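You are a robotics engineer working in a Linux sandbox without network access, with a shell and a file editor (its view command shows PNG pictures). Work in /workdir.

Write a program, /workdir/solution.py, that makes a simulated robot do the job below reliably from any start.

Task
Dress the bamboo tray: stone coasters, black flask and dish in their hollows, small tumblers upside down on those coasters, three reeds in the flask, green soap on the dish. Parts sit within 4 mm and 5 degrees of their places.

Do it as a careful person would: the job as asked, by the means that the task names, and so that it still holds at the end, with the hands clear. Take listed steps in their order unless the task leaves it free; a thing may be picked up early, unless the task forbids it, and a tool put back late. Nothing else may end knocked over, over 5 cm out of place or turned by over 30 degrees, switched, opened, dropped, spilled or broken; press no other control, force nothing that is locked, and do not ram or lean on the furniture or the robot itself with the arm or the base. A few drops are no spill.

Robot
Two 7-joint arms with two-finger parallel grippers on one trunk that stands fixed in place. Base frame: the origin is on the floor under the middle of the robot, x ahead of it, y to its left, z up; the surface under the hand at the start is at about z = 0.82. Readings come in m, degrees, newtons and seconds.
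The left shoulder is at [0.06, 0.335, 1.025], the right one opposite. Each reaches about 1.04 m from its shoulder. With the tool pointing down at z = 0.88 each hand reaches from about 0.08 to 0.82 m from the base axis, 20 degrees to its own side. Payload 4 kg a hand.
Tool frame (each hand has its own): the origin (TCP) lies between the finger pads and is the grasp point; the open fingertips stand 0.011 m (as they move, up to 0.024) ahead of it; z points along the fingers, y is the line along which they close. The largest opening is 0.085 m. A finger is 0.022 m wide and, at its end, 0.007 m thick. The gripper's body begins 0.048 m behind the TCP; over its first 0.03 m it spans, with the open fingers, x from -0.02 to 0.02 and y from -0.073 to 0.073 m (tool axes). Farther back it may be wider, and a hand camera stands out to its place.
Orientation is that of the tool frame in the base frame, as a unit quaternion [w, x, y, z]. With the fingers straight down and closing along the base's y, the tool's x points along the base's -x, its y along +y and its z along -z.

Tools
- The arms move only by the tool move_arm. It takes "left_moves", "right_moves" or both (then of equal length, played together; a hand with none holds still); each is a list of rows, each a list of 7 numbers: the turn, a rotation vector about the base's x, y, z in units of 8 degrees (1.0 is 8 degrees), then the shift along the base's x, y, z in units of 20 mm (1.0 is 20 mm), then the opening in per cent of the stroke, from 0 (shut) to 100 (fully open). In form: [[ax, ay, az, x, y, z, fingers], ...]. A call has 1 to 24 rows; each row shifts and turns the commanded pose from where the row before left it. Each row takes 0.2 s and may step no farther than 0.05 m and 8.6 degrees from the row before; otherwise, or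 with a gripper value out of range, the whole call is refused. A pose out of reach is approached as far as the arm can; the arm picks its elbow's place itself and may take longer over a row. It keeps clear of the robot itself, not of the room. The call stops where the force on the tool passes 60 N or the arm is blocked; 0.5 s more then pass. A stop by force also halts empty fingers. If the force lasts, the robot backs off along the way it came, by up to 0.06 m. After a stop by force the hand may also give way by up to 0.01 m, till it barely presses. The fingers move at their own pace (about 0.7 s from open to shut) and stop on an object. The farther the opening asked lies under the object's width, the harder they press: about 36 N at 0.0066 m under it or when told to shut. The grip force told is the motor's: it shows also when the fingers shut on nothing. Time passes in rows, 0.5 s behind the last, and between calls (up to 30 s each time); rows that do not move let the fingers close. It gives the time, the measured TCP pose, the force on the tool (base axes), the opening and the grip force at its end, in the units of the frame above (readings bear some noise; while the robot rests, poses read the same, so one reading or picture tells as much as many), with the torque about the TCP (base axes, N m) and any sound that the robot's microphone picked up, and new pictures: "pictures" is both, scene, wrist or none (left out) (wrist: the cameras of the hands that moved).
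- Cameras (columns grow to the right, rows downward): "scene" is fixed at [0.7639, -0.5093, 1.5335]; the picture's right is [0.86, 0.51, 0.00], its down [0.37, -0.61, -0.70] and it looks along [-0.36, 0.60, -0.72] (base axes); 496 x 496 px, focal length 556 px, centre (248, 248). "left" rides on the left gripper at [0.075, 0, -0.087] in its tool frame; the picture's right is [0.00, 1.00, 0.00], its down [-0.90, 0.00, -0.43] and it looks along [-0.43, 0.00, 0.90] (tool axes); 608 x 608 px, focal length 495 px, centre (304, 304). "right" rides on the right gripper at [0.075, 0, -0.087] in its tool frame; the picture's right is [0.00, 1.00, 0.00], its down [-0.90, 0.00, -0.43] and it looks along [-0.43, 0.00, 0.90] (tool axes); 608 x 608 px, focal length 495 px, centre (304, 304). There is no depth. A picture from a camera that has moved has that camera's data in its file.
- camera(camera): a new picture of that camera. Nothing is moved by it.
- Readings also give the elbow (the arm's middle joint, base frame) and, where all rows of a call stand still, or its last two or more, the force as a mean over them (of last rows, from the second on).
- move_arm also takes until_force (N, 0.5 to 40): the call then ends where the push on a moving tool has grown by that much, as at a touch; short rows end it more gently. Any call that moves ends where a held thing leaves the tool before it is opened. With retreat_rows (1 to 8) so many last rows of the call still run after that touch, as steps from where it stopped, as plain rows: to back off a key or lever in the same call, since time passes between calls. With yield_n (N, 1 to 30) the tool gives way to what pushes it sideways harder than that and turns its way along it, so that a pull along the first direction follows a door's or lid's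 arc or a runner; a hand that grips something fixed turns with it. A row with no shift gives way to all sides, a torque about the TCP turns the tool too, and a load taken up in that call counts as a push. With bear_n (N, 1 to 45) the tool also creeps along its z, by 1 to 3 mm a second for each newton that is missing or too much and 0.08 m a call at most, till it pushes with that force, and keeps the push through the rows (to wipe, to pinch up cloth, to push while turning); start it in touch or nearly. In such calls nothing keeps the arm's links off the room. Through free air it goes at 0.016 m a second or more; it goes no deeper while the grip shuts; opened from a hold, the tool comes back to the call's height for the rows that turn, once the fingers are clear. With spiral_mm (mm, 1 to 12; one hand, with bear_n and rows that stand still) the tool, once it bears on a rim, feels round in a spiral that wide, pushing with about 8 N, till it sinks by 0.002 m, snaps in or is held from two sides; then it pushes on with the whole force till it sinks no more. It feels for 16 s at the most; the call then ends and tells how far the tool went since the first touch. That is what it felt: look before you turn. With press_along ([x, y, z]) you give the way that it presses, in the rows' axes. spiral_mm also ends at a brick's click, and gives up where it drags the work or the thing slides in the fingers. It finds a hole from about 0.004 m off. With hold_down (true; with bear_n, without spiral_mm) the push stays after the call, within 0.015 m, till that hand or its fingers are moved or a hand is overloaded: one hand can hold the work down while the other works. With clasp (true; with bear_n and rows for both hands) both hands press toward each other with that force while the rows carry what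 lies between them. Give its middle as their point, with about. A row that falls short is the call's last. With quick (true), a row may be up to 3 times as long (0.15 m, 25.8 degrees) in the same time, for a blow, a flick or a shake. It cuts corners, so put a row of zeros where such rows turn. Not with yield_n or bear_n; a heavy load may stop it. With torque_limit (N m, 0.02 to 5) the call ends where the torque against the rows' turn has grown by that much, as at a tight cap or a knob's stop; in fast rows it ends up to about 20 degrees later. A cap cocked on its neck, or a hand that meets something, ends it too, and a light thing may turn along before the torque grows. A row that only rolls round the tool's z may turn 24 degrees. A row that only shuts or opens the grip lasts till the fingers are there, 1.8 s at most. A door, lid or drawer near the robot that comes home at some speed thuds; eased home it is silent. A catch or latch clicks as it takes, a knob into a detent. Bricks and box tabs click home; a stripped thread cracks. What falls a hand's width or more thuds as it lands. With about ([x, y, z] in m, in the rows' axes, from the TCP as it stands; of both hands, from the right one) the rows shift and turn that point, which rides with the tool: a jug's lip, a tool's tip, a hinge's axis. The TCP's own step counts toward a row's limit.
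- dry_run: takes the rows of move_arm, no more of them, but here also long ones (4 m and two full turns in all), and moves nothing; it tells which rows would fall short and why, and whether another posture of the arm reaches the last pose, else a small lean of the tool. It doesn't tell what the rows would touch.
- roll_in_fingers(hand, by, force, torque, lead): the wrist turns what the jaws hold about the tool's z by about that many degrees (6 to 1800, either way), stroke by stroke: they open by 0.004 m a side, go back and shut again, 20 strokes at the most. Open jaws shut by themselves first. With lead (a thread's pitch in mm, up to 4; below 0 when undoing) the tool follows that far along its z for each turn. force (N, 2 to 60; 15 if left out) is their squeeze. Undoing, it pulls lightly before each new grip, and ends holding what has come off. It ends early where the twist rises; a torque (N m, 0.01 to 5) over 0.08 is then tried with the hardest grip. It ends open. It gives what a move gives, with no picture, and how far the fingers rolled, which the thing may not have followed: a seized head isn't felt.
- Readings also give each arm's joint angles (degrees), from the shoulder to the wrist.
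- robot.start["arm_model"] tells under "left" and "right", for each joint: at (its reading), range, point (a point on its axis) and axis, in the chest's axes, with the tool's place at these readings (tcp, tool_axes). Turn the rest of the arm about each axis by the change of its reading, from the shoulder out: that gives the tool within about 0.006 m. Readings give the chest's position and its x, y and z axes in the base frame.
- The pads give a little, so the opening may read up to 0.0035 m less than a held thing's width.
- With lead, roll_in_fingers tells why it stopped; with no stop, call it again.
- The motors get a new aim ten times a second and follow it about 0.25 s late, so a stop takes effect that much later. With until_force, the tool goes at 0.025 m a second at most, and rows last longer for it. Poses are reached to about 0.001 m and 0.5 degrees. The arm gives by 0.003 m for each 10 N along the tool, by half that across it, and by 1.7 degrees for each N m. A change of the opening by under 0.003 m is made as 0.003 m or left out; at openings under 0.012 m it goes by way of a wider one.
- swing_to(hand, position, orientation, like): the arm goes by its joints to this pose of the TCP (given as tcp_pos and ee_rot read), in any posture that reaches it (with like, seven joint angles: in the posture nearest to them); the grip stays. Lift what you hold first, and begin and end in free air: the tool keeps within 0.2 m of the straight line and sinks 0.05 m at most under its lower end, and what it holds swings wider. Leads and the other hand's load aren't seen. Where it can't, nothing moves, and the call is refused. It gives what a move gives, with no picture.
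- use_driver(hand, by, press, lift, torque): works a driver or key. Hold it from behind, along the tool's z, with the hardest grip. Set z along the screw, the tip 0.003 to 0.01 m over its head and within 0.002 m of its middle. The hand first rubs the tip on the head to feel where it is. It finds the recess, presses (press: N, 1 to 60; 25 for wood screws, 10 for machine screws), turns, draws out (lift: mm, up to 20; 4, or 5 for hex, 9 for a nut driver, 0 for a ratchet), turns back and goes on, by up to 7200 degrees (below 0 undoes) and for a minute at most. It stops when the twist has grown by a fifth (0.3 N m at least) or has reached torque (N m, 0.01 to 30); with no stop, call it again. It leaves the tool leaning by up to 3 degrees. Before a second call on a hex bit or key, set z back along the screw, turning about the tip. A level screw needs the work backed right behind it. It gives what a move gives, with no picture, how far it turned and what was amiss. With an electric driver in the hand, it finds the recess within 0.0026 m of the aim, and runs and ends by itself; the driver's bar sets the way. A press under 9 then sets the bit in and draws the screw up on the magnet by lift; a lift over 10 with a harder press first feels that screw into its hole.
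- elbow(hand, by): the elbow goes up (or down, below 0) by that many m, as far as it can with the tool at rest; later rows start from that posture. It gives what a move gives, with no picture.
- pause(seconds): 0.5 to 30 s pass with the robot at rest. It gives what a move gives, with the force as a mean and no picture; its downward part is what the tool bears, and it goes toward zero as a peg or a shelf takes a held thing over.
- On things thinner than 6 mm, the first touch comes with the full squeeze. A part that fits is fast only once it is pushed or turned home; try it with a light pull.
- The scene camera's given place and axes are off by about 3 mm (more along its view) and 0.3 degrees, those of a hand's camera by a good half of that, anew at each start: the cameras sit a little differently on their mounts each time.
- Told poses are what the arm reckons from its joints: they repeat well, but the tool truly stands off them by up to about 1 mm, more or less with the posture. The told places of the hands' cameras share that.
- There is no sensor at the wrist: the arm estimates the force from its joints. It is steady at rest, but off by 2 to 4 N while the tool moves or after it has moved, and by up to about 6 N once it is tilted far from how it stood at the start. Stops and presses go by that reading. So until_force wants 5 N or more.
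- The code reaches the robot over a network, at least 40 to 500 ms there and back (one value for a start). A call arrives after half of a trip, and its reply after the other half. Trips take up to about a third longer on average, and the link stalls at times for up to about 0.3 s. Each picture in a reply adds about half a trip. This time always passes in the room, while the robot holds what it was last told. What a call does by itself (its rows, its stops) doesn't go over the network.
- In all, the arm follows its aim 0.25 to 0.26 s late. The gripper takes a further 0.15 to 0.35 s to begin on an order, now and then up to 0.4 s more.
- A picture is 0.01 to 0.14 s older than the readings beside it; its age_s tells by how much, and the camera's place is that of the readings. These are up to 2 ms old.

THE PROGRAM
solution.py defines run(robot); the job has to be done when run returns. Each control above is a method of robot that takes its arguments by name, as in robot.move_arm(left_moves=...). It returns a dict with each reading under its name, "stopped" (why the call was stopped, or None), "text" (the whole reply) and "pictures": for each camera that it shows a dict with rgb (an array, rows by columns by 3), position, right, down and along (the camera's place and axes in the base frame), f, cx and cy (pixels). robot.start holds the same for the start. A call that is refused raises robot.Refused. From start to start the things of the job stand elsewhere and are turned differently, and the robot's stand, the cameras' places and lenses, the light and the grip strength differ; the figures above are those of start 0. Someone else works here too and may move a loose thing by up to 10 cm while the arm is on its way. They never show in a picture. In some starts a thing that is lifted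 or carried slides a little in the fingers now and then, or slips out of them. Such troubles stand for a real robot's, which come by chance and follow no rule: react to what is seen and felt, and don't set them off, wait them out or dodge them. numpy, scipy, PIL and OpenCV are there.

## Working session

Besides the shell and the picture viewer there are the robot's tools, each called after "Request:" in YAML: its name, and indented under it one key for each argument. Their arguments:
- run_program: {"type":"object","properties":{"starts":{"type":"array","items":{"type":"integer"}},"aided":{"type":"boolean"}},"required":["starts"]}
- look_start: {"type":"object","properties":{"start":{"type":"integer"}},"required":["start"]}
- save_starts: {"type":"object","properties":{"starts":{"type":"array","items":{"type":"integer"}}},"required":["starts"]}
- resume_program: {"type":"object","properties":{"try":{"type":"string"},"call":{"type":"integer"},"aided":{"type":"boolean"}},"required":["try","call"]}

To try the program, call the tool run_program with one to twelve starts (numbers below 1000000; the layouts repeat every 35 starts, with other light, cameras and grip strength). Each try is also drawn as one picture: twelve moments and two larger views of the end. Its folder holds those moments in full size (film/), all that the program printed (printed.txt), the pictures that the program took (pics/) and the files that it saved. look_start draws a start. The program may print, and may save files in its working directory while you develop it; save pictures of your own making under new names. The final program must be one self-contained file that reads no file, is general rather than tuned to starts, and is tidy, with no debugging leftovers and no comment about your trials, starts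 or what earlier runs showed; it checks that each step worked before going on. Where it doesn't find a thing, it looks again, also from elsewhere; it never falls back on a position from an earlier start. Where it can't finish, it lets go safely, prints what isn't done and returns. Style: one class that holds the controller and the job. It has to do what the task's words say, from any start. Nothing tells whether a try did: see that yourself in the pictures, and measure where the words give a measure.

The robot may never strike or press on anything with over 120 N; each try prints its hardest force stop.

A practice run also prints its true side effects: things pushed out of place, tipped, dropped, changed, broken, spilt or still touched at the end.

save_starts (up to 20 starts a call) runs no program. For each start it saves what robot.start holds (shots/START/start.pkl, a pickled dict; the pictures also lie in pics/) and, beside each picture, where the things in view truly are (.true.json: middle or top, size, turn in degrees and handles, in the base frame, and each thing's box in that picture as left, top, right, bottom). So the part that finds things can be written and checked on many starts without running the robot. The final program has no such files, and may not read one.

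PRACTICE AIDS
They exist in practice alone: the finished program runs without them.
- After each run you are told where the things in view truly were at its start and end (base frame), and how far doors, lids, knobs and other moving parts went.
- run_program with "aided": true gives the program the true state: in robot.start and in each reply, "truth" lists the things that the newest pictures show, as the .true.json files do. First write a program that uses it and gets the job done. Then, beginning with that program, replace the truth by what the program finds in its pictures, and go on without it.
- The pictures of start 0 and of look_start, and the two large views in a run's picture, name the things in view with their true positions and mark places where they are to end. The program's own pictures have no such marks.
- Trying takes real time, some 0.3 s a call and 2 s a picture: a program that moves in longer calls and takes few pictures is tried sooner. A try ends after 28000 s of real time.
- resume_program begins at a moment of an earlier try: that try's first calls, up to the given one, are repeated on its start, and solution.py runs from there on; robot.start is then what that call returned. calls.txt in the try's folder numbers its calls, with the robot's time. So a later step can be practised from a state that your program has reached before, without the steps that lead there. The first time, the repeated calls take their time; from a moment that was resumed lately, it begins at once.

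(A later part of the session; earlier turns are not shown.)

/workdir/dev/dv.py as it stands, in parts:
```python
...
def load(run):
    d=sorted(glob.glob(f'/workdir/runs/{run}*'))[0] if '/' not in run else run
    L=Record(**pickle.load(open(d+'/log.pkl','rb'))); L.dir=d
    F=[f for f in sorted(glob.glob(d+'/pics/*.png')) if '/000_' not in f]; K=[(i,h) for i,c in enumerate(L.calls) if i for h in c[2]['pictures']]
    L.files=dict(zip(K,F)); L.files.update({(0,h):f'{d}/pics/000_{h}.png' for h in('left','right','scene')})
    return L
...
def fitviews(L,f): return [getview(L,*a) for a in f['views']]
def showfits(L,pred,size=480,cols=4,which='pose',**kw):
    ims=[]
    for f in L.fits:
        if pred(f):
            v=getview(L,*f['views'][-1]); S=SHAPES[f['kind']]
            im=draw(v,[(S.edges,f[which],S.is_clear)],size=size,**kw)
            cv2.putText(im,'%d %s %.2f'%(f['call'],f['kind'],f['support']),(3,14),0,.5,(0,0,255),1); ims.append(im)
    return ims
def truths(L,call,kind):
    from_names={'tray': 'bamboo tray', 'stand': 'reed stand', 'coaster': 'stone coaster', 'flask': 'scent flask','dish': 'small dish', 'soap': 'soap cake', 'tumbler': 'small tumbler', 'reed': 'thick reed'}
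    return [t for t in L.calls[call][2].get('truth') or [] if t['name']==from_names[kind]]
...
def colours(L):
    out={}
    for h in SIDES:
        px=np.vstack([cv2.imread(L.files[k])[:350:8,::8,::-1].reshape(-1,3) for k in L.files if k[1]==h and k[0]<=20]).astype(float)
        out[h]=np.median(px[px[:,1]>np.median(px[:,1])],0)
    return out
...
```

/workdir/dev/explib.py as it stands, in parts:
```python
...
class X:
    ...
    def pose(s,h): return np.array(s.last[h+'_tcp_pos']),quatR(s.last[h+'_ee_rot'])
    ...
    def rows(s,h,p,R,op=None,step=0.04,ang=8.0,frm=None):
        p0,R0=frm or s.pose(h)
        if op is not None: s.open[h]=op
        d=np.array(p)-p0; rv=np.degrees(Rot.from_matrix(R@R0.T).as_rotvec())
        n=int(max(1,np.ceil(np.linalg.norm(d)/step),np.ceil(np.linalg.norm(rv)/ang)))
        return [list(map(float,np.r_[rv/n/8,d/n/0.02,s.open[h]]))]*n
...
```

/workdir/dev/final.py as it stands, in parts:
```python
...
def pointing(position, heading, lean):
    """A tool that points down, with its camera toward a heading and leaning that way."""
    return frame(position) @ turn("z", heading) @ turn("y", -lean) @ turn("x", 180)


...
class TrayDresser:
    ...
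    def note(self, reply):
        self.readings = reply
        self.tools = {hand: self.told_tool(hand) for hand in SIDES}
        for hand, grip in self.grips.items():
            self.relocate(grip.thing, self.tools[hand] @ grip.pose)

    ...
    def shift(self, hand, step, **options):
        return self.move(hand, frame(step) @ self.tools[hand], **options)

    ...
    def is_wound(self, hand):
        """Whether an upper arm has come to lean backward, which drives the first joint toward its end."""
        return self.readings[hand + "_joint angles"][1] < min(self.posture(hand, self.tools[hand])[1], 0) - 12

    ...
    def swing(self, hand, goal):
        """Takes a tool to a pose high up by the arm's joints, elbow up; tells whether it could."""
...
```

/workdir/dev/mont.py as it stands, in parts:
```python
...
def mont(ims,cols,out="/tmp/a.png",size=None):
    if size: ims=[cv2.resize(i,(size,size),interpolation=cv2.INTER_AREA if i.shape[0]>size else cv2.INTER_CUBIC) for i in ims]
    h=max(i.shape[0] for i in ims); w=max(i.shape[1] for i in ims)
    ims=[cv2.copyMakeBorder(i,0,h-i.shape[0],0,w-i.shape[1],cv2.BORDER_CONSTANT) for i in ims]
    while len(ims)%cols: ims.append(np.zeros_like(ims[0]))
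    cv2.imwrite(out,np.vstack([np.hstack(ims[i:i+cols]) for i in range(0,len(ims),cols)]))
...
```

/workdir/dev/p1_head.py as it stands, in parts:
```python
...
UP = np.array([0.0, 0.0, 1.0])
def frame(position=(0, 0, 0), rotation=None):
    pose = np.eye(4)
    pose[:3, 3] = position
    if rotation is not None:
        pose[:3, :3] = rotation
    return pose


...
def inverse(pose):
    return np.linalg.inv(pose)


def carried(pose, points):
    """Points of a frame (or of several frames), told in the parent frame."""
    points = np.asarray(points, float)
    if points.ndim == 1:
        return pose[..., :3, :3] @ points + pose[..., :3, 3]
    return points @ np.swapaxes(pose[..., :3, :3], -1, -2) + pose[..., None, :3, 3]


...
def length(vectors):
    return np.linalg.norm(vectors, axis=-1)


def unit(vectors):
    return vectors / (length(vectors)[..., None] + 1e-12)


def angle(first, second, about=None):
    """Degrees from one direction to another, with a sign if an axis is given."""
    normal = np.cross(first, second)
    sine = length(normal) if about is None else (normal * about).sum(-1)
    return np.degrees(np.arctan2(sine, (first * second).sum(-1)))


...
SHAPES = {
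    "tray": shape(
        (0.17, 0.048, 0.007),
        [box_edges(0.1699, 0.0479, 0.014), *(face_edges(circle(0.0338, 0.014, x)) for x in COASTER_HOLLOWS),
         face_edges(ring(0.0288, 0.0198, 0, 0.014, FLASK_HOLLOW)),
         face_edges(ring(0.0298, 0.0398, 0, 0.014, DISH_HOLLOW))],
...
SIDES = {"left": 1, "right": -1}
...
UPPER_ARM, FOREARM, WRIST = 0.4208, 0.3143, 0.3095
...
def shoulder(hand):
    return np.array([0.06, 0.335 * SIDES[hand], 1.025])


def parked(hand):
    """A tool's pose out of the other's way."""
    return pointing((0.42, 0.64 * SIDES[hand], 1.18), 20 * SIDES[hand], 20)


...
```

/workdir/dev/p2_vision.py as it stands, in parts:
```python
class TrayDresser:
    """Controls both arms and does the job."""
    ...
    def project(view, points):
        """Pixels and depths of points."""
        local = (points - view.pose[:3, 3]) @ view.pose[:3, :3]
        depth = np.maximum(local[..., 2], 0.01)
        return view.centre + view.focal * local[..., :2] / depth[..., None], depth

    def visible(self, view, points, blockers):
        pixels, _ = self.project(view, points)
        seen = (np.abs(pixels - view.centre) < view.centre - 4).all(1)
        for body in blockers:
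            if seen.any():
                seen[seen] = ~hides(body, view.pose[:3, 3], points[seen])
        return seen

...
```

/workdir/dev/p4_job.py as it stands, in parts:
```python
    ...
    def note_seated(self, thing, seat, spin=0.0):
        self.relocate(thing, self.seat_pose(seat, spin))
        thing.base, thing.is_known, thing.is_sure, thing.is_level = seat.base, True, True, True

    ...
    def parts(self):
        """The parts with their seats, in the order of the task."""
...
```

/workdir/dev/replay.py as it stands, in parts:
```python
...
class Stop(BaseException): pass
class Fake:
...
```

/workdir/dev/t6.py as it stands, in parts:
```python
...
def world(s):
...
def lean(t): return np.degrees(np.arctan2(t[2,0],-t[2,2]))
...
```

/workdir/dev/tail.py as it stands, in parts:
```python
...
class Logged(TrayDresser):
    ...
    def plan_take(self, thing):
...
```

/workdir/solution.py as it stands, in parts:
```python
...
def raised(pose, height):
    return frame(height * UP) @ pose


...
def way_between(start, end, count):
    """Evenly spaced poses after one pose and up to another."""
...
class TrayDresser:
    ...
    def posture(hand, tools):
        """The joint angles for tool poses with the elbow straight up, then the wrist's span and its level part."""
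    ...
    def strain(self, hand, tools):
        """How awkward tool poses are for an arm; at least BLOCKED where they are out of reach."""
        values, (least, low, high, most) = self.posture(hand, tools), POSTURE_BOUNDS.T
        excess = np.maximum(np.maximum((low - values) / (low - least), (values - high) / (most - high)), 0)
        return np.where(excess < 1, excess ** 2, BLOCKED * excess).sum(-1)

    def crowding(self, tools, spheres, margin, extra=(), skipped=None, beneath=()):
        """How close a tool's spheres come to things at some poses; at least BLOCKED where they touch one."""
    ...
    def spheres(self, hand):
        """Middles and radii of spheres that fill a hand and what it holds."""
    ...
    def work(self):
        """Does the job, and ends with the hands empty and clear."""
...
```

```bash
cd /workdir/dev && cat > h7.py <<'E'
# elbow swivel statistics and winding
from dv import *
np.set_printoptions(precision=0)
S=[];P=[]
for r in sorted(sum((glob.glob('/workdir/runs/%s*'%a) for a in sys.argv[1:]),[])):
    L=load(r)
    for h in SIDES:
        was=False; prev=None
        for i,(n,a,rep) in enumerate(L.calls):
            D=TrayDresser(Record(start=rep)); q=np.array(rep[h+'_joint angles']); t=D.tools[h]
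            if h+'_moves' not in a and a.get('hand')!=h and i: continue
            w=t[:3,3]-WRIST*t[:3,2]-shoulder(h); e=np.array(rep[h+'_elbow'])-shoulder(h); u=unit(w)
            sw=angle(UP-u*u[2],e-u*(e@u),u)*SIDES[h]; S.append(sw)
            wound=D.is_wound(h)
            if length((t-parked(h))[:3,3])<.01: P.append((sw,q[0]*SIDES[h],q[1]))
            if wound and not was:
                j=i-1
                while j and (h+'_moves' in L.calls[j][1] and len(L.calls[j][1][h+'_moves'])==24): j-=1
                p=L.calls[j][2]
                print(r[14:],h[0],i,np.array(p[h+'_tcp_pos'])*100,np.array(p[h+'_joint angles'])[:3],'->',t[:3,3]*100,q[:3],'swivel %.0f'%sw)
            was=wound
print(np.percentile(S,[0,1,10,50,90,99,100])); print(np.percentile(P,[0,1,10,50,90,99,100],axis=0).T)
print(L.calls[0][2]['arm_model']['left']['range'])
E
python h7.py 013 014
```

```text
013_start5 l 109 [ 62. -15.  95.] [72. 52. 22.] -> [ 46.  45. 114.] [ 60. -22.  56.] swivel -32
013_start5 r 121 [ 39. -18. 110.] [ 19.   0. -29.] -> [ 39. -35. 110.] [ 57. -29.  49.] swivel -41
013_start7 r 124 [ 42. -64. 118.] [-94.  22. -75.] -> [ 45.   4. 101.] [-109.  -25. -136.] swivel 23
013_start8 r 238 [ 42. -64. 118.] [-91.  17. -63.] -> [ 46.   2. 100.] [-86. -43. -97.] swivel 54
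014_start11 l 62 [ 42.  64. 118.] [-84.  14. -50.] -> [43.  1. 97.] [-113.  -32. -121.] swivel 33
014_start13 l 77 [ 44.  39. 116.] [-97. -22. -52.] -> [ 44.  13. 116.] [-85. -46. -55.] swivel 82
014_start13 r 215 [ 37. -14. 110.] [-21. -13. -54.] -> [ 36. -19. 110.] [-39. -17. -68.] swivel 28
014_start14 r 0 [ 42. -64. 118.] [-66.  10. -25.] -> [ 35. -30. 115.] [113. -32.  61.] swivel -55
[-103.  -87.  -53.  -18.    7.   55.   82.]
[[ -79.  -73.  -32.   -1.   15.   51.   55.]
 [-176. -176.  -92.   38.   83.   97.   97.]
 [ -31.  -30.    9.   10.   20.   42.   45.]]
[[-175.0, 175.0], [-126.0, 126.0], [-175.0, 175.0], [2.0, 145.0], [-175.0, 175.0], [-117.0, 117.0], [-175.0, 175.0]]
```

```bash
cd /workdir/dev && cat > fk.py <<'E'
from dv import *
def fk(M,q):
    T=np.eye(4)
    for a,p,ax,x in zip(M['at'],M['point'],M['axis'],q):
        T=T@frame(p)@frame(rotation=Rotation.from_rotvec(np.radians(x-a)*np.array(ax)).as_matrix())@frame(-np.array(p))
    return carried(T,np.array(M['tcp']))+[0,0,1.025]
if __name__=='__main__':
  for r in sorted(glob.glob('/workdir/runs/01[34]*')):
    L=load(r)
    for i,(n,a,rep) in enumerate(L.calls):
        if n=='swing_to' or (r.endswith('014_start11') and i==73):
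            h=a.get('hand','left'); M=L.calls[0][2]['arm_model'][h]; q0=np.array(L.calls[i-1][2][h+'_joint angles']); q1=np.array(rep[h+'_joint angles']) if n=='swing_to' else np.array([-46,8,0,77,-9,77,26.])
            P=np.array([fk(M,q0+(q1-q0)*s) for s in np.linspace(0,1,21)]); d=P[-1]-P[0]; t=np.clip((P-P[0])@d/(d@d+1e-9),0,1)
            dev=length(P-P[0]-t[:,None]*d).max(); sink=min(P[0,2],P[-1,2])-P[:,2].min()
            if i>2 or dev>.12: print(r[14:],i,n,h,q0.round(),q1.round()[:3],'dev %.2f sink %.3f'%(dev,sink),'t %.1f'%(rep['time']-L.calls[i-1][2]['time']))
E
python fk.py; grep -c . /dev/null; for r in /workdir/runs/014*; do sed -n '2,3p' $r/calls.txt | tr '\n' ' '; echo; done | sort | uniq -c | head -12
```

```text
013_start32 96 swing_to right [-89.  16. -58.  74.   9.  77.  13.] [-46.   9.   1.] dev 0.02 sink 0.015 t 3.6
013_start5 124 swing_to right [ 77. -20.  99.  77.  18.  78.   6.] [-45.   9.   2.] dev 0.10 sink 0.000 t 6.4
013_start5 158 swing_to left [ 77. -30.  84.  77.  32.  84.  -5.] [-44.   9.   3.] dev 0.13 sink 0.000 t 6.4
013_start7 135 swing_to right [-95.  22. -75.  74.  20.  80.   5.] [-48.   9.  -1.] dev 0.03 sink 0.030 t 4.2
013_start8 249 swing_to right [-86.  15. -54.  74.   7.  78.  15.] [-46.   9.   0.] dev 0.01 sink 0.012 t 3.3
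014_start11 73 move_arm left [-176.  -26.  -92.   75.  -43.   92.   55.] [-46.   8.   0.] dev 0.13 sink 0.000 t 1.5
014_start11 93 swing_to left [-175.  -25.  -92.   75.  -43.   91.   55.] [-47.   9.   0.] dev 0.13 sink 0.000 t 6.5
014_start13 80 swing_to left [-175.  -29.  -85.   75.  -48.   95.   58.] [-49.   9.  -3.] dev 0.14 sink 0.000 t 6.5
014_start13 193 swing_to right [-76.  12. -38.  75.   2.  76.  18.] [-46.   9.   1.] dev 0.01 sink 0.005 t 2.6
014_start13 218 swing_to right [-38.   9.  11.  76. -11.  78.  29.] [-45.   9.   2.] dev 0.00 sink 0.000 t 1.1
014_start13 324 swing_to right [-35.   9.  14.  76. -12.  78.  29.] [-42.   9.   5.] dev 0.00 sink 0.000 t 1.4
014_start13 335 swing_to right [-44.   9.   2.  76.  -9.  76.  27.] [-45.   9.   2.] dev 0.00 sink 0.000 t 0.8
014_start13 346 swing_to right [-43.   9.   4.  76.  -9.  76.  27.] [-43.   9.   4.] dev 0.00 sink 0.000 t 0.8
014_start13 366 swing_to right [-44.   9.   3.  76.  -9.  77.  27.] [-44.   9.   3.] dev 0.00 sink 0.000 t 0.8
014_start13 373 swing_to right [-43.  10.   4.  75.  -9.  77.  27.] [-43.   8.   4.] dev 0.00 sink 0.000 t 0.9
014_start13 380 swing_to right [-42.   9.   4.  75.  -9.  77.  26.] [-43.   9.   4.] dev 0.00 sink 0.000 t 0.9
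014_start13 387 swing_to right [-43.   8.   5.  76. -10.  78.  28.] [-43.   9.   5.] dev 0.00 sink 0.000 t 0.8
014_start13 399 swing_to right [-44.   9.   2.  76.  -9.  77.  26.] [-45.   9.   2.] dev 0.00 sink 0.000 t 0.8
014_start13 406 swing_to right [-43.  10.   4.  75.  -9.  77.  26.] [-44.   9.   4.] dev 0.00 sink 0.000 t 1.0
014_start13 413 swing_to right [-43.  10.   4.  75.  -9.  77.  27.] [-43.   9.   4.] dev 0.00 sink 0.000 t 0.9
014_start13 419 swing_to right [-16.  10.  38.  77. -17.  79.  34.] [-44.   9.   3.] dev 0.00 sink 0.003 t 2.5
014_start13 429 swing_to right [-75.  12. -38.  74.   2.  76.  18.] [-46.   9.   0.] dev 0.01 sink 0.005 t 2.6
014_start13 436 swing_to right [-43.  10.   5.  75.  -9.  77.  27.] [-43.   9.   4.] dev 0.00 sink 0.000 t 0.8
014_start13 443 swing_to right [-43.  10.   4.  75.  -9.  77.  27.] [-43.   9.   4.] dev 0.00 sink 0.000 t 0.9
014_start13 450 swing_to right [-43.  10.   4.  75.  -9.  77.  27.] [-43.   9.   4.] dev 0.00 sink 0.000 t 0.8
014_start13 457 swing_to right [-43.  10.   4.  74.  -9.  77.  27.] [-43.   9.   4.] dev 0.00 sink 0.000 t 0.8
014_start13 464 swing_to right [-43.  10.   5.  75.  -9.  77.  27.] [-43.   9.   4.] dev 0.00 sink 0.000 t 0.8
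014_start13 471 swing_to right [-43.  10.   4.  75.  -9.  77.  28.] [-43.   9.   4.] dev 0.00 sink 0.000 t 0.8
014_start13 478 swing_to right [-44.  10.   3.  74.  -9.  77.  27.] [-44.   9.   3.] dev 0.00 sink 0.000 t 0.9
014_start13 485 swing_to right [-43.  10.   4.  75.  -8.  77.  26.] [-43.   9.   4.] dev 0.00 sink 0.000 t 1.6
014_start13 492 swing_to right [-43.  10.   5.  75.  -9.  76.  27.] [-43.   9.   4.] dev 0.00 sink 0.000 t 0.9
014_start13 499 swing_to right [-43.  10.   5.  75.  -9.  77.  27.] [-43.   9.   4.] dev 0.00 sink 0.000 t 0.9
014_start13 506 swing_to right [-43.  10.   4.  75.  -9.  77.  27.] [-43.   9.   4.] dev 0.00 sink 0.000 t 0.8
014_start13 512 swing_to right [-16.  10.  39.  77. -18.  79.  34.] [-44.   9.   3.] dev 0.00 sink 0.003 t 2.5
014_start33 176 swing_to right [ -4.  12.  55.  77. -22.  81.  38.] [-45.   9.   2.] dev 0.01 sink 0.008 t 3.4
014_start33 178 swing_to right [-45.   9.   2.  76. -10.  77.  28.] [-45.   9.   2.] dev 0.00 sink 0.000 t 1.0
014_start67 92 swing_to right [-84.  14. -50.  74.   5.  77.  16.] [-46.   9.   0.] dev 0.01 sink 0.010 t 3.1
014_start9 96 swing_to right [-61.  10. -18.  75.  -5.  77.  24.] [-46.   9.  -0.] dev 0.00 sink 0.001 t 1.8
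0
      1 2 14.0 s swing_to 3 15.3 s move_arm 
      1 2 14.2 s swing_to 3 15.4 s move_arm 
      1 2 14.3 s swing_to 3 15.6 s move_arm 
      1 2 14.4 s swing_to 3 15.6 s move_arm 
      1 2 14.4 s swing_to 3 15.7 s move_arm 
      1 2 14.7 s swing_to 3 15.9 s move_arm 
      1 2 14.7 s swing_to 3 16.1 s move_arm 
      1 2 15.0 s swing_to 3 16.3 s move_arm 
      1 2 15.1 s swing_to 3 16.3 s move_arm 
      1 2 16.4 s swing_to 3 17.9 s move_arm 
```

```bash
cd /workdir/dev && cat > x.py <<'E'
from dv import *
L=load('014_start11'); print([L.calls[i][2]['left_joint angles'][0] for i in range(72,93)])
L=load('014_start13'); print([L.calls[i][2]['left_joint angles'][0] for i in range(78,81)])
E
python x.py; cat final.py > ../solution.py && cat >> ../solution.py <<'E'

def run(robot):
    np.set_printoptions(precision=2, suppress=True)
    D = TrayDresser(robot); hand = 'left'; side = 1
    D.openings[hand] = 0.042
    print(robot.dry_run(left_moves=[[0,0,0,0,0,8,49],[0,0,0,0,32,0,49],[0,0,5,0,0,0,49]]))
    D.shift(hand, (1.18 - D.tools[hand][2, 3]) * UP)
    print(D.readings['left_joint angles'])
    for goal in (pointing((0.55, 0.1, 1.18), -20, 20), D.tools[hand], parked(hand)):
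        ok = D.swing(hand, goal)
        print(ok, D.readings['left_joint angles'], D.readings['time'], D.readings['left_gripper_width'])
E
```

```text
[-175.5, -175.2, -175.5, -175.3, -175.5, -175.2, -175.2, -175.7, -175.3, -175.2, -175.2, -175.1, -175.2, -175.2, -173.0, -175.2, -175.3, -175.5, -175.3, -172.9, -175.3]
[-84.7, -175.3, -48.9]
```

Request:
resume_program:
  try: "014_start11"
  call: 70

```text
start 11: the program ran to its end; ended at 181 s after 5 calls; force stops 0; side effects: gt flask is still touched; picture: runs/016_start11/film.png
truly, at the start (base frame, m): bamboo tray middle [0.67, 0.06, 0.827], turned -90.0 degrees; stone coaster middle [0.593, 0.36, 0.825], turned -87.0 degrees; small tumbler middle [0.461, 0.233, 0.859], turned -155.0 degrees; stone coaster middle [0.689, -0.205, 0.825], turned 5.0 degrees; small tumbler middle [0.512, 0.127, 0.859], turned 129.0 degrees; scent flask middle [0.448, -0.001, 0.855], turned -176.0 degrees; thick reed middle [0.556, -0.037, 0.911], turned -86.0 degrees; thick reed middle [0.559, -0.068, 0.911], turned -86.0 degrees; thick reed middle [0.561, -0.1, 0.911], turned -86.0 degrees; small dish middle [0.582, -0.181, 0.827], turned -142.0 degrees; soap cake middle [0.577, -0.287, 0.828], turned -113.0 degrees; reed stand middle [0.561, -0.07, 0.837], turned -86.0 degrees
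truly, at the end (base frame, m): bamboo tray middle [0.67, 0.06, 0.827], turned -90.0 degrees; stone coaster middle [0.671, 0.186, 0.836], turned -163.0 degrees; small tumbler middle [0.461, 0.233, 0.859], turned -155.0 degrees; stone coaster middle [0.671, 0.102, 0.836], turned 66.0 degrees; small tumbler middle [0.512, 0.127, 0.859], turned 129.0 degrees; scent flask middle [0.448, -0.001, 1.155], turned -176.0 degrees; thick reed middle [0.556, -0.037, 0.911], turned -86.0 degrees; thick reed middle [0.559, -0.068, 0.911], turned -86.0 degrees; thick reed middle [0.561, -0.1, 0.911], turned -86.0 degrees; small dish middle [0.582, -0.181, 0.827], turned -142.0 degrees; soap cake middle [0.577, -0.287, 0.828], turned -113.0 degrees; reed stand middle [0.561, -0.07, 0.837], turned -86.0 degrees; drinking glass middle [0.633, -0.492, 0.864], turned -83.0 degrees
truly, parts that move: hair dryer switch slides from 0 (shut) to 16 (open) mm: -0 at the start, -0 to -0 on the way, -0 at the end; bamboo box drawer slides from 0 (shut) to 150 (open) mm: 0 at the start, 0 to 0 on the way, 0 at the end; top supply drawer slides from 0 (shut) to 360 (open) mm: 0 at the start, 0 to 0 on the way, 0 at the end
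{'stopped': None, 'text': 'left hand would fall short: row 2, 3 (row 2: joint 1, 6 at its end (1 is at the shoulder); short by 0.161 m and 0.0 degrees; another posture of the arm reaches the last pose)', 'left hand would fall short': 'row 2, 3 (row 2: joint 1, 6 at its end (1 is at the shoulder); short by 0.161 m and 0.0 degrees; another posture of the arm reaches the last pose)', 'pictures': {}}
[-119.0, -27.6, -118.4, 59.5, -42.9, 100.3, 72.5]
False [-119.0, -27.6, -118.4, 59.5, -42.9, 100.3, 72.5] 180.8 0.0541
False [-119.0, -27.6, -118.4, 59.5, -42.9, 100.3, 72.5] 180.8 0.0541
False [-119.0, -27.6, -118.4, 59.5, -42.9, 100.3, 72.5] 180.8 0.0541
```

```bash
cd /workdir/dev && sed -n '106,140p' /workdir/runs/014_start33/dev.log | cut -c1-150; sed -n '60,67p' /workdir/runs/014_start67/dev.log | cut -c1-150;  sed -n '60,67p' /workdir/runs/014_start9/dev.log | cut -c1-150; cat replay.py
```

```text
167 416.6    fit stand 0.71 [ 0.2 -0.2 -0.5] [ 0.  -0.   0.1] tilt 0.0 E[ 0.5  0.4 -0.5] T0
167 416.6    fit reed 0.68 [-0.4 -0.1  0.1] [-0.4  0.3  0. ] tilt 2.0 E[0.4 1.1 0. ] T2
169 421.1    feel True [0.3 0.3 0.4] F [0.1, -1.1, 2.0]
170 423.3    fingers right -6.0 -> 0.0061 22.9 [0.4, -0.9, 1.2]
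171 425.7 put right 
173 430.6    fit reed* 0.69 [-0.4  0.1 -0.6] [0.1 0.4 0. ] tilt 0.7 E[0.3 0.5 1.1] T1
173 430.6    fit flask 0.79 [ 0.3 -0.3 -0. ] [-0.  -0.   0.3] tilt 0.0 E[ 0.6  0.7 -0. ] T0
173 430.6 !! route -> None
173 430.6 !! unwind right
176 442.4 !! route -> None
176 442.4 !! put ended holding
176 442.4 !! set_aside right
176 442.4 put right 
176 442.4 !! route -> None
176 442.4 !! unwind right
178 445.8 !! route -> None
180 453.2    fit stand 0.79 [-0.1  0.3 -0.5] [-0.  -0.  -0.1] tilt 0.0 E[ 0.4  0.7 -0.5] T0
182 455.8    fit stand 0.68 [-0.  -0.3 -0.2] [-0. -0. -0.] tilt 0.0 E[ 0.4  0.5 -0.2] T0
185 464.6    feel False [ 0.4 -0.8  7.8] F [0.4, -0.9, 1.2]
186 466.8    fingers right 14.0 -> 0.014 0.1 [0.5, -1.0, 0.5]
188 469.9    fit stand 0.72 [ 0.1  0.3 -0.1] [-0. -0.  0.] tilt 0.0 E[ 0.5  0.8 -0.1] T0
188 469.9    fit reed 0.78 [ 0.1  0.3 -0.1] [-3.5 -0.8 -0. ] tilt 3.6 E[ 0.8  0.6 -0.2] T4
188 469.9 plan reed right cost 1.2 w 6 at [ 664.  -170.6  826. ] az 76 lean 22
188 469.9 pick right reed
190 473.3    fit stand 0.71 [ 0.1 -0.3 -0.2] [0. 0. 0.] tilt 0.0 E[ 0.6  0.4 -0.2] T0
190 473.3    fit reed 0.77 [-0.3  0.3 -0.2] [ 0.2  0.2 -0. ] tilt 3.4 E[ 0.7  0.4 -0.3] T4
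192 476.5    fit stand 0.68 [-0.2  0.2 -0.2] [ 0. -0. -0.] tilt 0.0 E[ 0.4  0.7 -0.2] T0
192 476.5    fit reed 0.71 [ 0.2 -0.1  0.1] [-0.4  0.  -0. ] tilt 3.8 E[ 0.8  0.9 -0.1] T4
194 481.0    feel True [-0.  -0.2  0.4] F [0.0, -1.0, 1.8]
195 483.4    fingers right -6.0 -> 0.0061 22.4 [0.0, -1.0, 1.9]
196 485.8 put right 
198 490.5    fit reed* 0.68 [-0.2  0.1 -0.5] [-0.   0.3 -0. ] tilt 0.5 E[0.2 0.3 0.7] T0
198 490.5    fit flask 0.78 [ 0.   0.1 -0. ] [ 0.  -0.  -0.1] tilt 0.0 E[ 0.6  0.7 -0. ] T0
200 494.9    fit flask 0.71 [-1.2  0.  -0. ] [-0.   0.  -1.3] tilt 0.0 E[-0.5  0.6 -0. ] T0
202 497.3    fit flask 0.71 [ 0.1  0.  -0. ] [ 0.   0.  -0.8] tilt 0.0 E[-0.1  0.9 -0. ] T0
 90 209.3    fit dish 0.88 [-0.4 -0.2  0.5] [-0.   0.  -0.1] tilt 0.0 E[ 0.5 -0.5  1. ] T0
 90 209.3    misfit dish 0.16
 90 209.3 plan tumbler right cost 2.2 w 56 at [588.8  11.4 820. ] az 75 lean 10
 90 209.3 pick right tumbler
 90 209.3 !! route -> None
 90 209.3 !! unwind right
 95 228.3    fit tumbler 0.67 [0.1 1.  1.6] [-0.  -0.  -0.2] tilt 0.0 E[0.9 0.3 1.6] T0
 95 228.3    height right -0.3
 93 223.8    fit dish 0.83 [0.4 0.6 0.1] [-0.   0.   0.2] tilt 0.0 E[-0.4 -0.3  0.6] T0
 93 223.8    misfit dish 0.28
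 93 223.8 plan tumbler right cost 1.4 w 56 at [537.2 157.3 820. ] az 45 lean 10
 93 223.8 pick right tumbler
 93 223.8 !! route -> None
 93 223.8 !! unwind right
 99 243.7    fit tumbler 0.48 [-0.7 -1.1  1.5] [-0.  -0.   0.1] tilt 0.0 E[0.5 0.2 1.5] T0
 99 243.7    height right 0.1
import sys,pickle,glob,cv2,numpy as np
from types import SimpleNamespace
class Stop(BaseException): pass
class Fake:
    Refused=type('Refused',(Exception,),{})
    def __init__(s,run,until=10**9):
        import dv
        s.L=dv.load(run); s.i=0; s.until=until; s.start=s.reply(0)
    def reply(s,i):
        r=dict(s.L.calls[i][2]); r['pictures']={h:dict(p,rgb=cv2.imread(s.L.files[i,h])[...,::-1].copy()) for h,p in r['pictures'].items()}; return r
    def __getattr__(s,name):
        def call(**a):
            s.i+=1
            if s.i>=min(len(s.L.calls),s.until+1): raise Stop()
            assert s.L.calls[s.i][0]==name,(s.i,name)
            return s.reply(s.i)
        return call
def replay(run,until=10**9,src=None,quiet=True):
    F=Fake(run,until); G={'__name__':'sol'}
    import os
    exec(open(src or (F.L.dir+'/solution.py' if os.path.exists(F.L.dir+'/solution.py') else '/workdir/solution.py')).read(),G)
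    d=G['Logged'](G['Spy'](F,lambda *a:d.say(*a))); d.out=open('/dev/null','w') if quiet else sys.stdout; d.fits=[]
    try: d.work()
    except Stop: pass
    except Exception as e: print('raised',repr(e))
    return d,SimpleNamespace(**G)
```

```bash
cd /workdir/dev && cat > x.py <<'E'
from replay import *
np.set_printoptions(precision=2,suppress=True,linewidth=200)
for run,until in(('014_start33',173),('014_start67',90),('014_start9',93)):
    import dv
    F=Fake(run,until); G={'__name__':'sol'}; exec(open(F.L.dir+'/solution.py').read(),G); g=SimpleNamespace(**G)
    class X(G['Logged']):
        def route(s,hand,goal):
            r=G['TrayDresser'].route(s,hand,goal)
            if r is None:
                sp=s.spheres(hand); t=s.tools[hand]
                print(run,'start',t[:3,3],s.posture(hand,t),s.strain(hand,t),s.crowding(t,sp,.01)); print('  goal',goal[:3,3],s.posture(hand,goal),s.strain(hand,goal),s.crowding(goal,sp,.01))
                print('  way strain',s.strain(hand,g.way_between(g.raised(t,.05),g.raised(goal,.05),10))); print(s.posture(hand,g.way_between(g.raised(t,.05),g.raised(goal,.05),4)))
                raise Stop()
            return r
    d=X(G['Spy'](F,lambda *a:0)); d.out=open('/dev/null','w'); d.fits=[]
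    try: d.work()
    except Stop: pass
E
time python x.py
```

```text
014_start33 start [ 0.8 -0.1  1.1] [20.5 44.1  0.  36.5 -2.5 74.1  5.7  0.7  0.6] 0.28498388665707924 0.8462566593785774
  goal [ 0.8 -0.1  1.1] [19.2 52.1  0.  20.1 -1.7 83.3  3.8  0.7  0.6] 1001.9068082287453 0.924379031944141
  way strain [1070.8 1115.8 1161.  1207.3 1252.7 1298.1 1343.6 1389.3 1435.  1480.8]
[[20.1 51.6  0.  11.5 -2.2 91.8  4.6  0.7  0.6]
 [19.8 56.8  0.   0.  -2.1 98.3  4.   0.7  0.6]
 [19.5 57.   0.   0.  -1.9 98.2  3.7  0.7  0.6]
 [19.2 57.3  0.   0.  -1.7 98.1  3.3  0.7  0.6]]
014_start67 start [ 0.8 -0.2  0.9] [ -0.7  66.3  -0.   21.9  31.7  90.5 -87.4   0.7   0.7] 1.0004204194819777 1.8017807468794131
  goal [0.6 0.  1. ] [ 29.8  43.1   0.   59.7   7.5  70.3 -47.2   0.6   0.6] 0.0 0.050200504844499554
  way strain [0.9 0.5 0.2 0.1 0.  0.  0.  0.  0.  0. ]
[[  5.8  53.9   0.   36.3  25.9  85.2 -79.5   0.7   0.7]
 [ 13.2  46.9   0.   47.6  19.9  78.7 -70.7   0.7   0.6]
 [ 21.3  43.    0.   52.6  13.5  76.5 -58.9   0.7   0.6]
 [ 29.8  41.8   0.   52.8   7.2  78.4 -46.2   0.7   0.6]]
014_start9 start [ 0.7 -0.1  0.9] [  8.8  62.7   0.   24.4  18.3  90.5 -81.9   0.7   0.7] 0.864963524486473 0.6688238998998589
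  goal [0.5 0.2 1. ] [45.9 49.6  0.  46.7 -0.1 73.7  0.8  0.7  0.6] 0.013666554974474786 0.040786290372184265
  way strain [0.8 0.4 0.2 0.1 0.  0.  0.  0.  0.1 0.2]
[[ 17.1  51.6   0.   37.5  14.9  84.1 -63.2   0.7   0.6]
 [ 26.5  46.4   0.   46.5  10.4  77.2 -43.1   0.7   0.6]
 [ 36.4  45.7   0.   46.7   4.9  76.6 -21.    0.7   0.6]
 [ 45.9  49.3   0.   38.2  -0.1  82.5   0.7   0.7   0.6]]
real	2m45.998s
user	4m24.023s
sys	0m3.206s
```

```bash
cd /workdir/dev && cat > x.py <<'E'
from t6 import *
np.set_printoptions(precision=3,suppress=True,linewidth=200)
for s,run,call in((32,'014_start67',90),(9,'014_start9',93)):
    L=load(run); D=world(s); P=D.parts()
    for th in P[:4]: D.note_seated(th,th.seat)
    D.note(L.calls[call][2]); D.openings['right']=.072
    th=[t for t in P if t.kind=='tumbler'][0]; c,hand,g=D.plan_take(th); goal=raised(th.pose@inverse(g.pose),.06); hand='right'
    start=D.tools[hand]; sp=D.spheres(hand); print(goal[:3,3],D.route(hand,goal) is None,'lean',lean(start),D.posture(hand,start))
    inward=unit((shoulder(hand)-start[:3,3])*(1,1,0)); home=pointing((0.52,-.3,1.16),0,20)
    for step in [r*UP for r in(0,.04,.08)]+[0.05*(UP-2*start[:3,2])]+[r*(UP+inward) for r in(.06,.12)]:
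        f=frame(step)@start; W=way_between(start,f,4); W2=way_between(f,home,16)
        print(step,D.strain(hand,W).max().round(),D.crowding(W,sp,.01).max().round(),'home',D.strain(hand,W2).max().round(),D.crowding(W2,sp,.01).max().round(),D.posture(hand,f)[[3,5,7]])
E
python x.py
```

```text
[0.588 0.013 0.956] True lean 31.714054612013577 [ -0.716  66.336  -0.     22.08   31.697  90.399 -87.489   0.722   0.7  ]
[0. 0. 0.] 1.0 2.0 home 0.0 1768.0 [22.08  90.399  0.722]
[0.   0.   0.04] 1160.0 2.0 home 1.0 5.0 [ 9.454 99.13   0.733]
[0.   0.   0.08] 1400.0 2.0 home 1.0 0.0 [  0.    106.164   0.746]
[-0.002 -0.053  0.135] 1790.0 1.0 home 2378.0 0.0 [  0.    111.586   0.767]
[-0.059 -0.013  0.06 ] 1.0 1506.0 home 0.0 3.0 [43.515 85.656  0.684]
[-0.117 -0.026  0.12 ] 0.0 1506.0 home 0.0 0.0 [54.679 86.538  0.655]
[0.537 0.157 0.956] True lean 18.419791412747383 [  8.808  62.729   0.     24.658  18.279  90.274 -81.992   0.719   0.688]
[0. 0. 0.] 1.0 1.0 home 0.0 1062.0 [24.658 90.274  0.719]
[0.   0.   0.04] 1131.0 1.0 home 1.0 2.0 [12.175 99.929  0.731]
[0.   0.   0.08] 1400.0 1.0 home 1037.0 0.0 [  0.    109.262   0.746]
[ 0.001 -0.032  0.145] 2992.0 0.0 home 2596.0 0.0 [  0.    114.348   0.77 ]
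[-0.057 -0.017  0.06 ] 1.0 1600.0 home 0.0 1125.0 [43.876 85.89   0.683]
[-0.115 -0.034  0.12 ] 0.0 1600.0 home 0.0 0.0 [54.033 87.022  0.657]
```

```bash
cd /workdir/dev && sed -n '122,151p;208,234p' /workdir/runs/014_start51/dev.log | cut -c1-130; sed -n '148,176p' /workdir/runs/014_start14/dev.log | cut -c1-130
```

```text
176 397.3 plan reed left cost 3.4 w 6 at [ 658.3 -181.5  826. ] az -81 lean 50
176 397.3 pick left reed
180 413.3    fit stand 0.84 [-0.1 -1.7 -1.6] [0.  0.  0.3] tilt 0.0 E[-0.8 -1.2 -1.6] T0
180 413.3    height left 2.1
180 413.3    fit reed 0.73 [-0.2  0.1 -0.1] [-1.6 -1.4 -0. ] tilt 2.1 E[-0.4 -1.6 -0.1] T2
182 416.3    fit stand 0.86 [-0.3 -0.2 -1.1] [0. 0. 0.] tilt 0.0 E[-1.1 -1.4 -1.1] T0
182 416.3    fit reed 0.77 [-0.3 -0.3  0.1] [-0.4  0.2  0. ] tilt 2.3 E[-0.9 -1.7  0. ] T2
184 420.5    feel True [ 0.3  0.1 -0.7] F [-0.6, -1.2, 0.4]
185 422.6    fingers left -6.0 -> 0.0061 39.7 [-1.0, -0.9, 0.2]
186 424.9 put left 
188 429.1    fit reed* 0.75 [ 0.5 -0.2  0.1] [ 0.1 -0.3  0.1] tilt 6.4 E[-0.1  0.1 -0.1] T7
188 429.1    fit flask 0.00 [0. 0. 0.] [ 0.  0. -0.] tilt 0.0 E[-0.8  1.  -0. ] T0
190 433.5    fit flask 0.70 [-0.3  0.8 -0. ] [-0.   0.  -0.3] tilt 0.0 E[-0.9  1.7 -0. ] T0
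192 435.5    fit flask 0.63 [ 0.2  2.8 -0. ] [-0.  -0.   0.2] tilt 0.0 E[-0.9  4.2 -0. ] T0
197 442.8    feel False [-0.7  6.8 61.4] F [1.0, 0.2, 0.9]
198 444.0 !! put ended holding
198 444.0 put left 
200 447.5    fit reed* 0.72 [ 0.1 -0.  -0.2] [ 0.  -0.1  0. ] tilt 6.9 E[-0.1 -0.2 -0.2] T7
200 447.5    fit flask 0.81 [-0.4  0.  -0. ] [-0.  0.  0.] tilt 0.0 E[-1.3  4.4 -0. ] T0
202 451.6    fit flask 0.72 [ 0.2 -0.2  0. ] [ 0.   0.  -0.2] tilt 0.0 E[-1.1  4.   0. ] T0
204 453.6    fit flask 0.64 [ 0.1  1.8 -0. ] [-0.  -0.   0.1] tilt 0.0 E[-0.8  6.  -0. ] T0
207 458.5    feel False [ 0.4  6.2 61.1] F [-0.8, -1.0, 1.9]
208 459.7 !! put ended holding
208 459.7 put left 
210 463.2    fit reed* 0.75 [ 0.1  0.  -0.1] [ 0.  -0.1  0. ] tilt 6.6 E[-0.  -0.1 -0.8] T7
210 463.2    fit flask 0.00 [0. 0. 0.] [ 0. -0. -0.] tilt 0.0 E[-1.2  6.4 -0. ] T0
212 467.3    fit flask 0.71 [-0.1 -1.3  0. ] [ 0. -0.  0.] tilt 0.0 E[-1.2  4.6  0. ] T0
214 469.2    fit flask 0.70 [-0.1 -0.6 -0. ] [ 0.  -0.   0.1] tilt 0.0 E[-0.8  3.8 -0. ] T0
217 474.2    feel False [-0.1  6.7 61.4] F [0.0, -0.1, 0.8]
218 475.5 !! put ended holding
302 605.9 !! set_aside left
302 605.9 put left 
304 611.4    fit reed* 0.70 [ 0.   0.  -0.4] [-0. -0. -0.] tilt 0.3 E[-0.8 -1.1  1.1] T0
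304 611.4    fit stand 0.91 [0.2 0.2 0.2] [-0.  -0.   0.2] tilt 0.0 E[-0.9 -1.1  0.2] T0
306 615.9    fit stand 0.85 [-0.  -0.3 -0. ] [ 0.   0.  -0.2] tilt 0.0 E[-1.  -1.5 -0. ] T0
308 618.0    fit stand 0.96 [0. 0. 0.] [-0.   0.  -0.1] tilt 0.0 E[-1.  -1.5  0. ] T0
314 629.6    feel False [-0.1 -0.3  7.9] F [-1.5, -1.1, 3.0]
315 631.6    fingers left 14.0 -> 0.0139 0.0 [-1.7, -0.9, 1.7]
317 634.2    fit stand 0.87 [-0.2  0.  -0.9] [0.  0.  0.1] tilt 0.0 E[-1.1 -1.4 -0.9] T0
317 634.2    fit reed 0.72 [ 0.3  0.2 -0.1] [-3.3  0.6  0. ] tilt 3.3 E[-1.3 -2.  -0.2] T3
317 634.2 plan soap right cost 0.2 w 42 at [ 555.8 -279.1  820. ] az 45 lean 18
317 634.2 pick right soap
321 647.8    fit soap 0.72 [ 0.  -0.2 -0.2] [-0.  -0.   0.1] tilt 0.0 E[-1.1  0.7  0.3] T0
323 650.2    fit soap 0.74 [ 0.7 -0.6 -0.4] [-0.   0.   0.1] tilt 0.0 E[-0.4  0.1  0.1] T0
325 653.1    feel True [-0.4  0.3  0.7] F [1.3, -0.1, 0.7]
326 655.2    fingers right 30.0 -> 0.0422 41.0 [1.1, 0.0, 1.4]
327 657.4 put right 
329 662.2    fit soap* 0.81 [0.2 0.1 0.9] [-0.  -0.2 -0. ] tilt 0.4 E[-0.3  0.3 -0.4] T1
329 662.2    fit dish 0.84 [-0.1 -0.3  0.3] [-0.  -0.  -0.3] tilt 0.0 E[-0.1  0.4  0.8] T0
331 665.1    fit soap* 0.78 [ 0.2 -0.  -0.2] [ 0.  -0.2 -0. ] tilt 0.3 E[-0.3  0.5 -0. ] T1
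331 665.1    fit dish 0.88 [ 0.  -0.1  0.5] [-0.   0.   0.1] tilt 0.0 E[0.1 0.  1. ] T0
333 670.7    feel False [-0.9 -0.4  7.7] F [-0.4, 0.3, 2.8]
334 672.7    fingers right 50.0 -> 0.0503 0.0 [-0.2, 0.2, 2.2]
336 675.4    fit dish 0.92 [0.  0.1 0.6] [-0.   0.   0.1] tilt 0.0 E[0.  0.3 1.1] T0
336 675.4    fit soap 0.91 [-1.1 -0.7 -0.1] [ 0.   0.  -0.1] tilt 0.0 E[-0.1  0.6 -0.6] T0
336 675.4    misfit soap 0.52
336 675.4 review 
204 464.9    fingers right -6.0 -> 0.006 38.4 [0.7, -0.9, -0.3]
205 467.1 put right 
207 472.4    fit reed* 0.66 [-0.2  0.2 -0.8] [ 0.  -0.2  0. ] tilt 6.6 E[0.2 1.2 0.7] T7
207 472.4    fit flask 0.73 [-0.4  0.3 -0. ] [-0.  -0.  -0.7] tilt 0.0 E[-0.6  1.5 -0. ] T0
209 476.7    fit flask 0.68 [-0.2  2.1 -0. ] [ 0.  -0.   0.3] tilt 0.0 E[-0.8  3.9 -0. ] T0
211 478.9    fit flask 0.67 [ 0.1  0.2 -0. ] [-0.  -0.   0.1] tilt 0.0 E[-0.6  4.3 -0. ] T0
216 485.9    feel False [-0.6  6.7 61.3] F [1.9, -0.7, 1.6]
217 487.2 !! put ended holding
217 487.2 put right 
219 490.8    fit reed* 0.65 [-0.2  0.  -0.5] [0.  0.2 0. ] tilt 6.4 E[-0.6  1.5  0.5] T6
219 490.8    fit flask 0.67 [ 0.  0. -0.] [ 0.  -0.  -0.4] tilt 0.0 E[-0.6  3.8 -0. ] T0
221 495.0    fit flask 0.75 [-0.2 -0.  -0. ] [-0.   0.   0.4] tilt 0.0 E[-0.7  4.4 -0. ] T0
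223 497.2    fit flask 0.66 [ 0.2  0.  -0. ] [-0. -0.  0.] tilt 0.0 E[-0.7  4.1 -0. ] T0
226 502.1    feel False [-0.6  7.3 61.8] F [2.6, -0.8, 2.0]
227 503.3 !! put ended holding
227 503.3 put right 
229 506.9    fit reed* 0.69 [ 0.  -0.  -0.1] [-0.  0. -0.] tilt 6.2 E[ 0.1  1.5 -0.1] T6
229 506.9    fit flask 0.67 [-0.1 -0.  -0. ] [ 0.  -0.  -0.5] tilt 0.0 E[-0.7  4.  -0. ] T0
231 511.3    fit flask 0.68 [-0.  -0.1 -0. ] [-0.  -0.   0.1] tilt 0.0 E[-0.7  4.3 -0. ] T0
233 513.5    fit flask 0.70 [ 0.3  0.  -0. ] [-0.  -0.   0.8] tilt 0.0 E[-0.5  3.9 -0. ] T0
237 519.4    feel False [ 0.   6.3 61.8] F [2.1, -1.2, 2.6]
238 520.6 !! put ended holding
238 520.6 put right 
240 524.2    fit reed* 0.70 [ 0.2  0.  -0. ] [-0.  0. -0.] tilt 6.1 E[-0.3  1.8  1.2] T6
240 524.2    fit flask 0.68 [-0.1  0.1 -0. ] [ 0.  -0.  -0.3] tilt 0.0 E[-0.7  4.1 -0. ] T0
242 528.7    fit flask 0.63 [ 0.1 -0.  -0. ] [-0.  -0.   0.5] tilt 0.0 E[-0.3  4.4 -0. ] T0
244 530.9    fit flask 0.68 [-0.1 -0.  -0. ] [ 0.  -0.  -0.1] tilt 0.0 E[-0.4  4.3 -0. ] T0
250 545.8    feel False [-0.   0.9  8.8] F [1.0, -1.8, 1.1]
251 547.7    fingers right 14.0 -> 0.014 0.1 [0.8, -1.7, 0.3]
```

```bash
cd /workdir/dev && cat > x.py <<'E'
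from dv import *
ims=showfits(load('014_start51'),lambda f:f['kind']=='flask' and f['call'] in(190,192,204),size=420,pad=40,gamma=.55)
ims+=showfits(load('014_start14'),lambda f:f['kind']=='flask' and f['call'] in(207,209,211),size=420,pad=40,gamma=.55)
mont(ims,3)
E
python x.py
```

```text
(no output)
```

View /tmp/a.png

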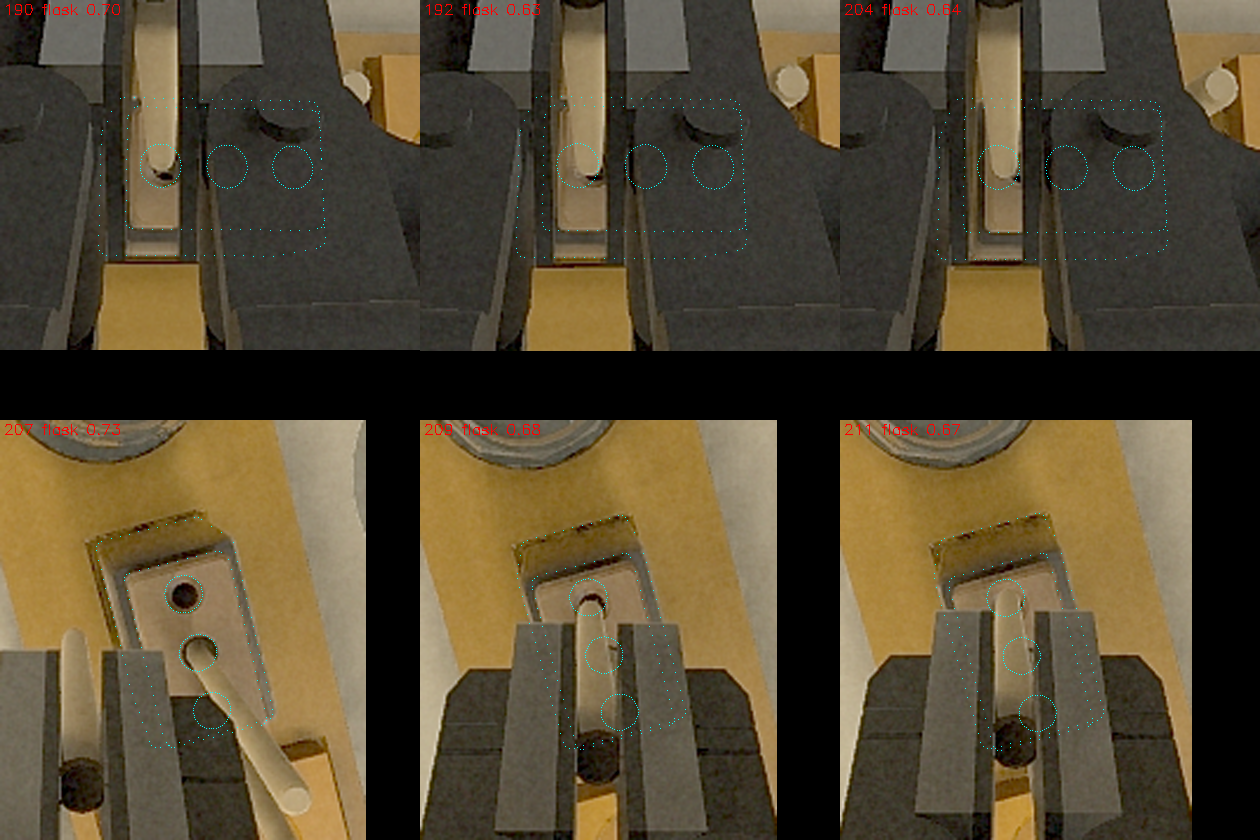

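```bash
cd /workdir/dev && cat > h8.py <<'E'
# hole error at the last look before a reed goes in: flask refitted, or carried with the tray
from dv import *
np.set_printoptions(precision=1)
R=[]
for r in sorted(sum((glob.glob('/workdir/runs/%s*'%a) for a in sys.argv[1:]),[])):
    L=load(r); rel=tray=None; reed=None; rows={}
    for f in L.fits:
        if f['guess']: continue
        if f['kind']=='tray': tray=f['pose'].copy(); tray[2,3]=.82
        if f['kind']=='flask' and f['held']: rel=None
        if f['kind']=='reed' and f['held']: reed=f
        if f['kind']=='flask' and not f['held'] and abs(f['start'][2,3]-.831)<.001 and len(f['views'])==1:
            p=f['pose'].copy(); p[2,3]=.831
            if rel is None: rel=inverse(tray)@p
            elif reed is not None and f['call']-reed['call'] in(4,5) and truths(L,f['call'],'flask'):
                t=truths(L,f['call'],'flask')[0]['centre']; c,h,vp,B=f['views'][0]
                tool0=reed['views'][0][2]; m=carried(vp@inverse(tool0)@reed['pose'],.085*UP); tr=min(truths(L,f['call'],'reed'),key=lambda t:length(m-t['centre']))['centre']
                D=TrayDresser(Record(start=L.calls[0][2])); v=Record(pose=vp,centre=np.array([303.5]*2),focal=495)
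                share=D.visible(v,carried(p,(D.scatter[:,:3]*(.5,.5,0)+2*UP)*SHAPES['flask'].half),[Record(**b) for b in B]).mean()
                e=lambda p:((carried(p,.035*UP)-t)-(m-tr))[:2]*1000
                rows[reed['name']]=rows.get(reed['name']) or (share,length(e(p)),length(e(tray@rel)))
    R+=rows.values()
R=np.array(R); R=R[np.argsort(R[:,0])]; print(R[:,0].round(2).tolist()); print(R[:,1]); print(R[:,2]); print(R.mean(0))
E
python h8.py 013 014
```

```text
[0.13, 0.14, 0.15, 0.15, 0.15, 0.15, 0.17, 0.18, 0.19, 0.2, 0.21, 0.24, 0.27, 0.41, 0.42, 0.45, 0.47, 0.48, 0.49, 0.5, 0.5, 0.51, 0.51, 0.52, 0.52, 0.59, 0.65, 0.68, 0.69, 0.72, 0.72, 0.73, 0.74, 0.75, 0.75, 0.75, 0.76, 0.77, 0.77, 0.77, 0.78, 0.81, 0.84, 0.85, 0.85, 0.86, 0.87, 0.93, 0.96, 0.96, 0.97]
[2.6 1.1 2.4 1.1 0.7 5.1 0.7 0.9 1.8 0.4 3.2 1.4 1.7 1.  2.1 1.3 0.5 1.5 2.7 1.5 0.9 0.4 1.1 0.7 1.3 0.5 0.7 0.6 1.2 1.4 0.5 0.6 0.9 1.5 0.4 0.5 1.4 0.9 1.  0.3 0.9 0.7 0.6 1.1 0.4 0.4 0.5 0.9 1.3
 0.6 1.2]
[1.  0.9 1.2 0.8 1.2 2.  1.  1.1 0.2 1.  0.7 1.  0.5 0.5 0.2 0.6 0.3 0.3 3.8 1.7 1.3 0.5 0.5 0.8 1.3 0.3 2.5 0.4 1.1 1.3 1.1 0.4 0.4 1.7 0.4 0.5 1.1 0.4 0.9 0.4 1.1 1.  0.6 1.2 0.4 0.6 0.8 0.9 0.8
 0.3 1. ]
[0.6 1.2 0.9]
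```

```bash
cd /workdir/dev && cat > x.py <<'E'
from dv import *
for run,call in(('014_start51',340),('013_start5',None),('014_start15',None),('014_start17',None)):
    L=load(run); F=[f for f in L.fits if f['kind']=='dish' and len(f['views'])==2 and not f['held'] and not f['guess']]; f=F[0] if call else F[-1]
    D=TrayDresser(Record(start=L.calls[0][2])); cc=colours(L); soap=[Record(**o) for o in f['others'] if abs(o['half'][0]-.021)<1e-4]
    for k in(.3,.42):
        inside=carried(f['pose'],(D.scatter[:60,:3]*k+UP)*SHAPES['dish'].half); C=[]
        for v in fitviews(L,f):
            px=D.project(v,inside[D.visible(v,inside,v.blockers+soap)])[0].round().astype(int); C+=list((v.image[px[:,1],px[:,0]]+4)/(cc[v.hand]+4))
        m=np.median(np.log(C),0); print(run,f['call'],k,len(C),m[0]-m[1],m[2]-m[1])
E
python x.py
```

```text
014_start51 340 0.3 15 0.28237493013271975 -0.5819648289349141
014_start51 340 0.42 42 0.3175388425903867 -0.9228914159055073
013_start5 294 0.3 13 0.19701044807714507 -0.6265200416259578
013_start5 294 0.42 48 0.33893410569230786 -0.9621819847642992
014_start15 248 0.3 13 0.3841002856104675 -1.29610669771184
014_start15 248 0.42 37 0.34913306179450315 -1.2579910647893278
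014_start17 254 0.3 11 0.42446617978074064 -2.051687678897665
014_start17 254 0.42 34 0.33332888419826123 -1.1176009954993062
```

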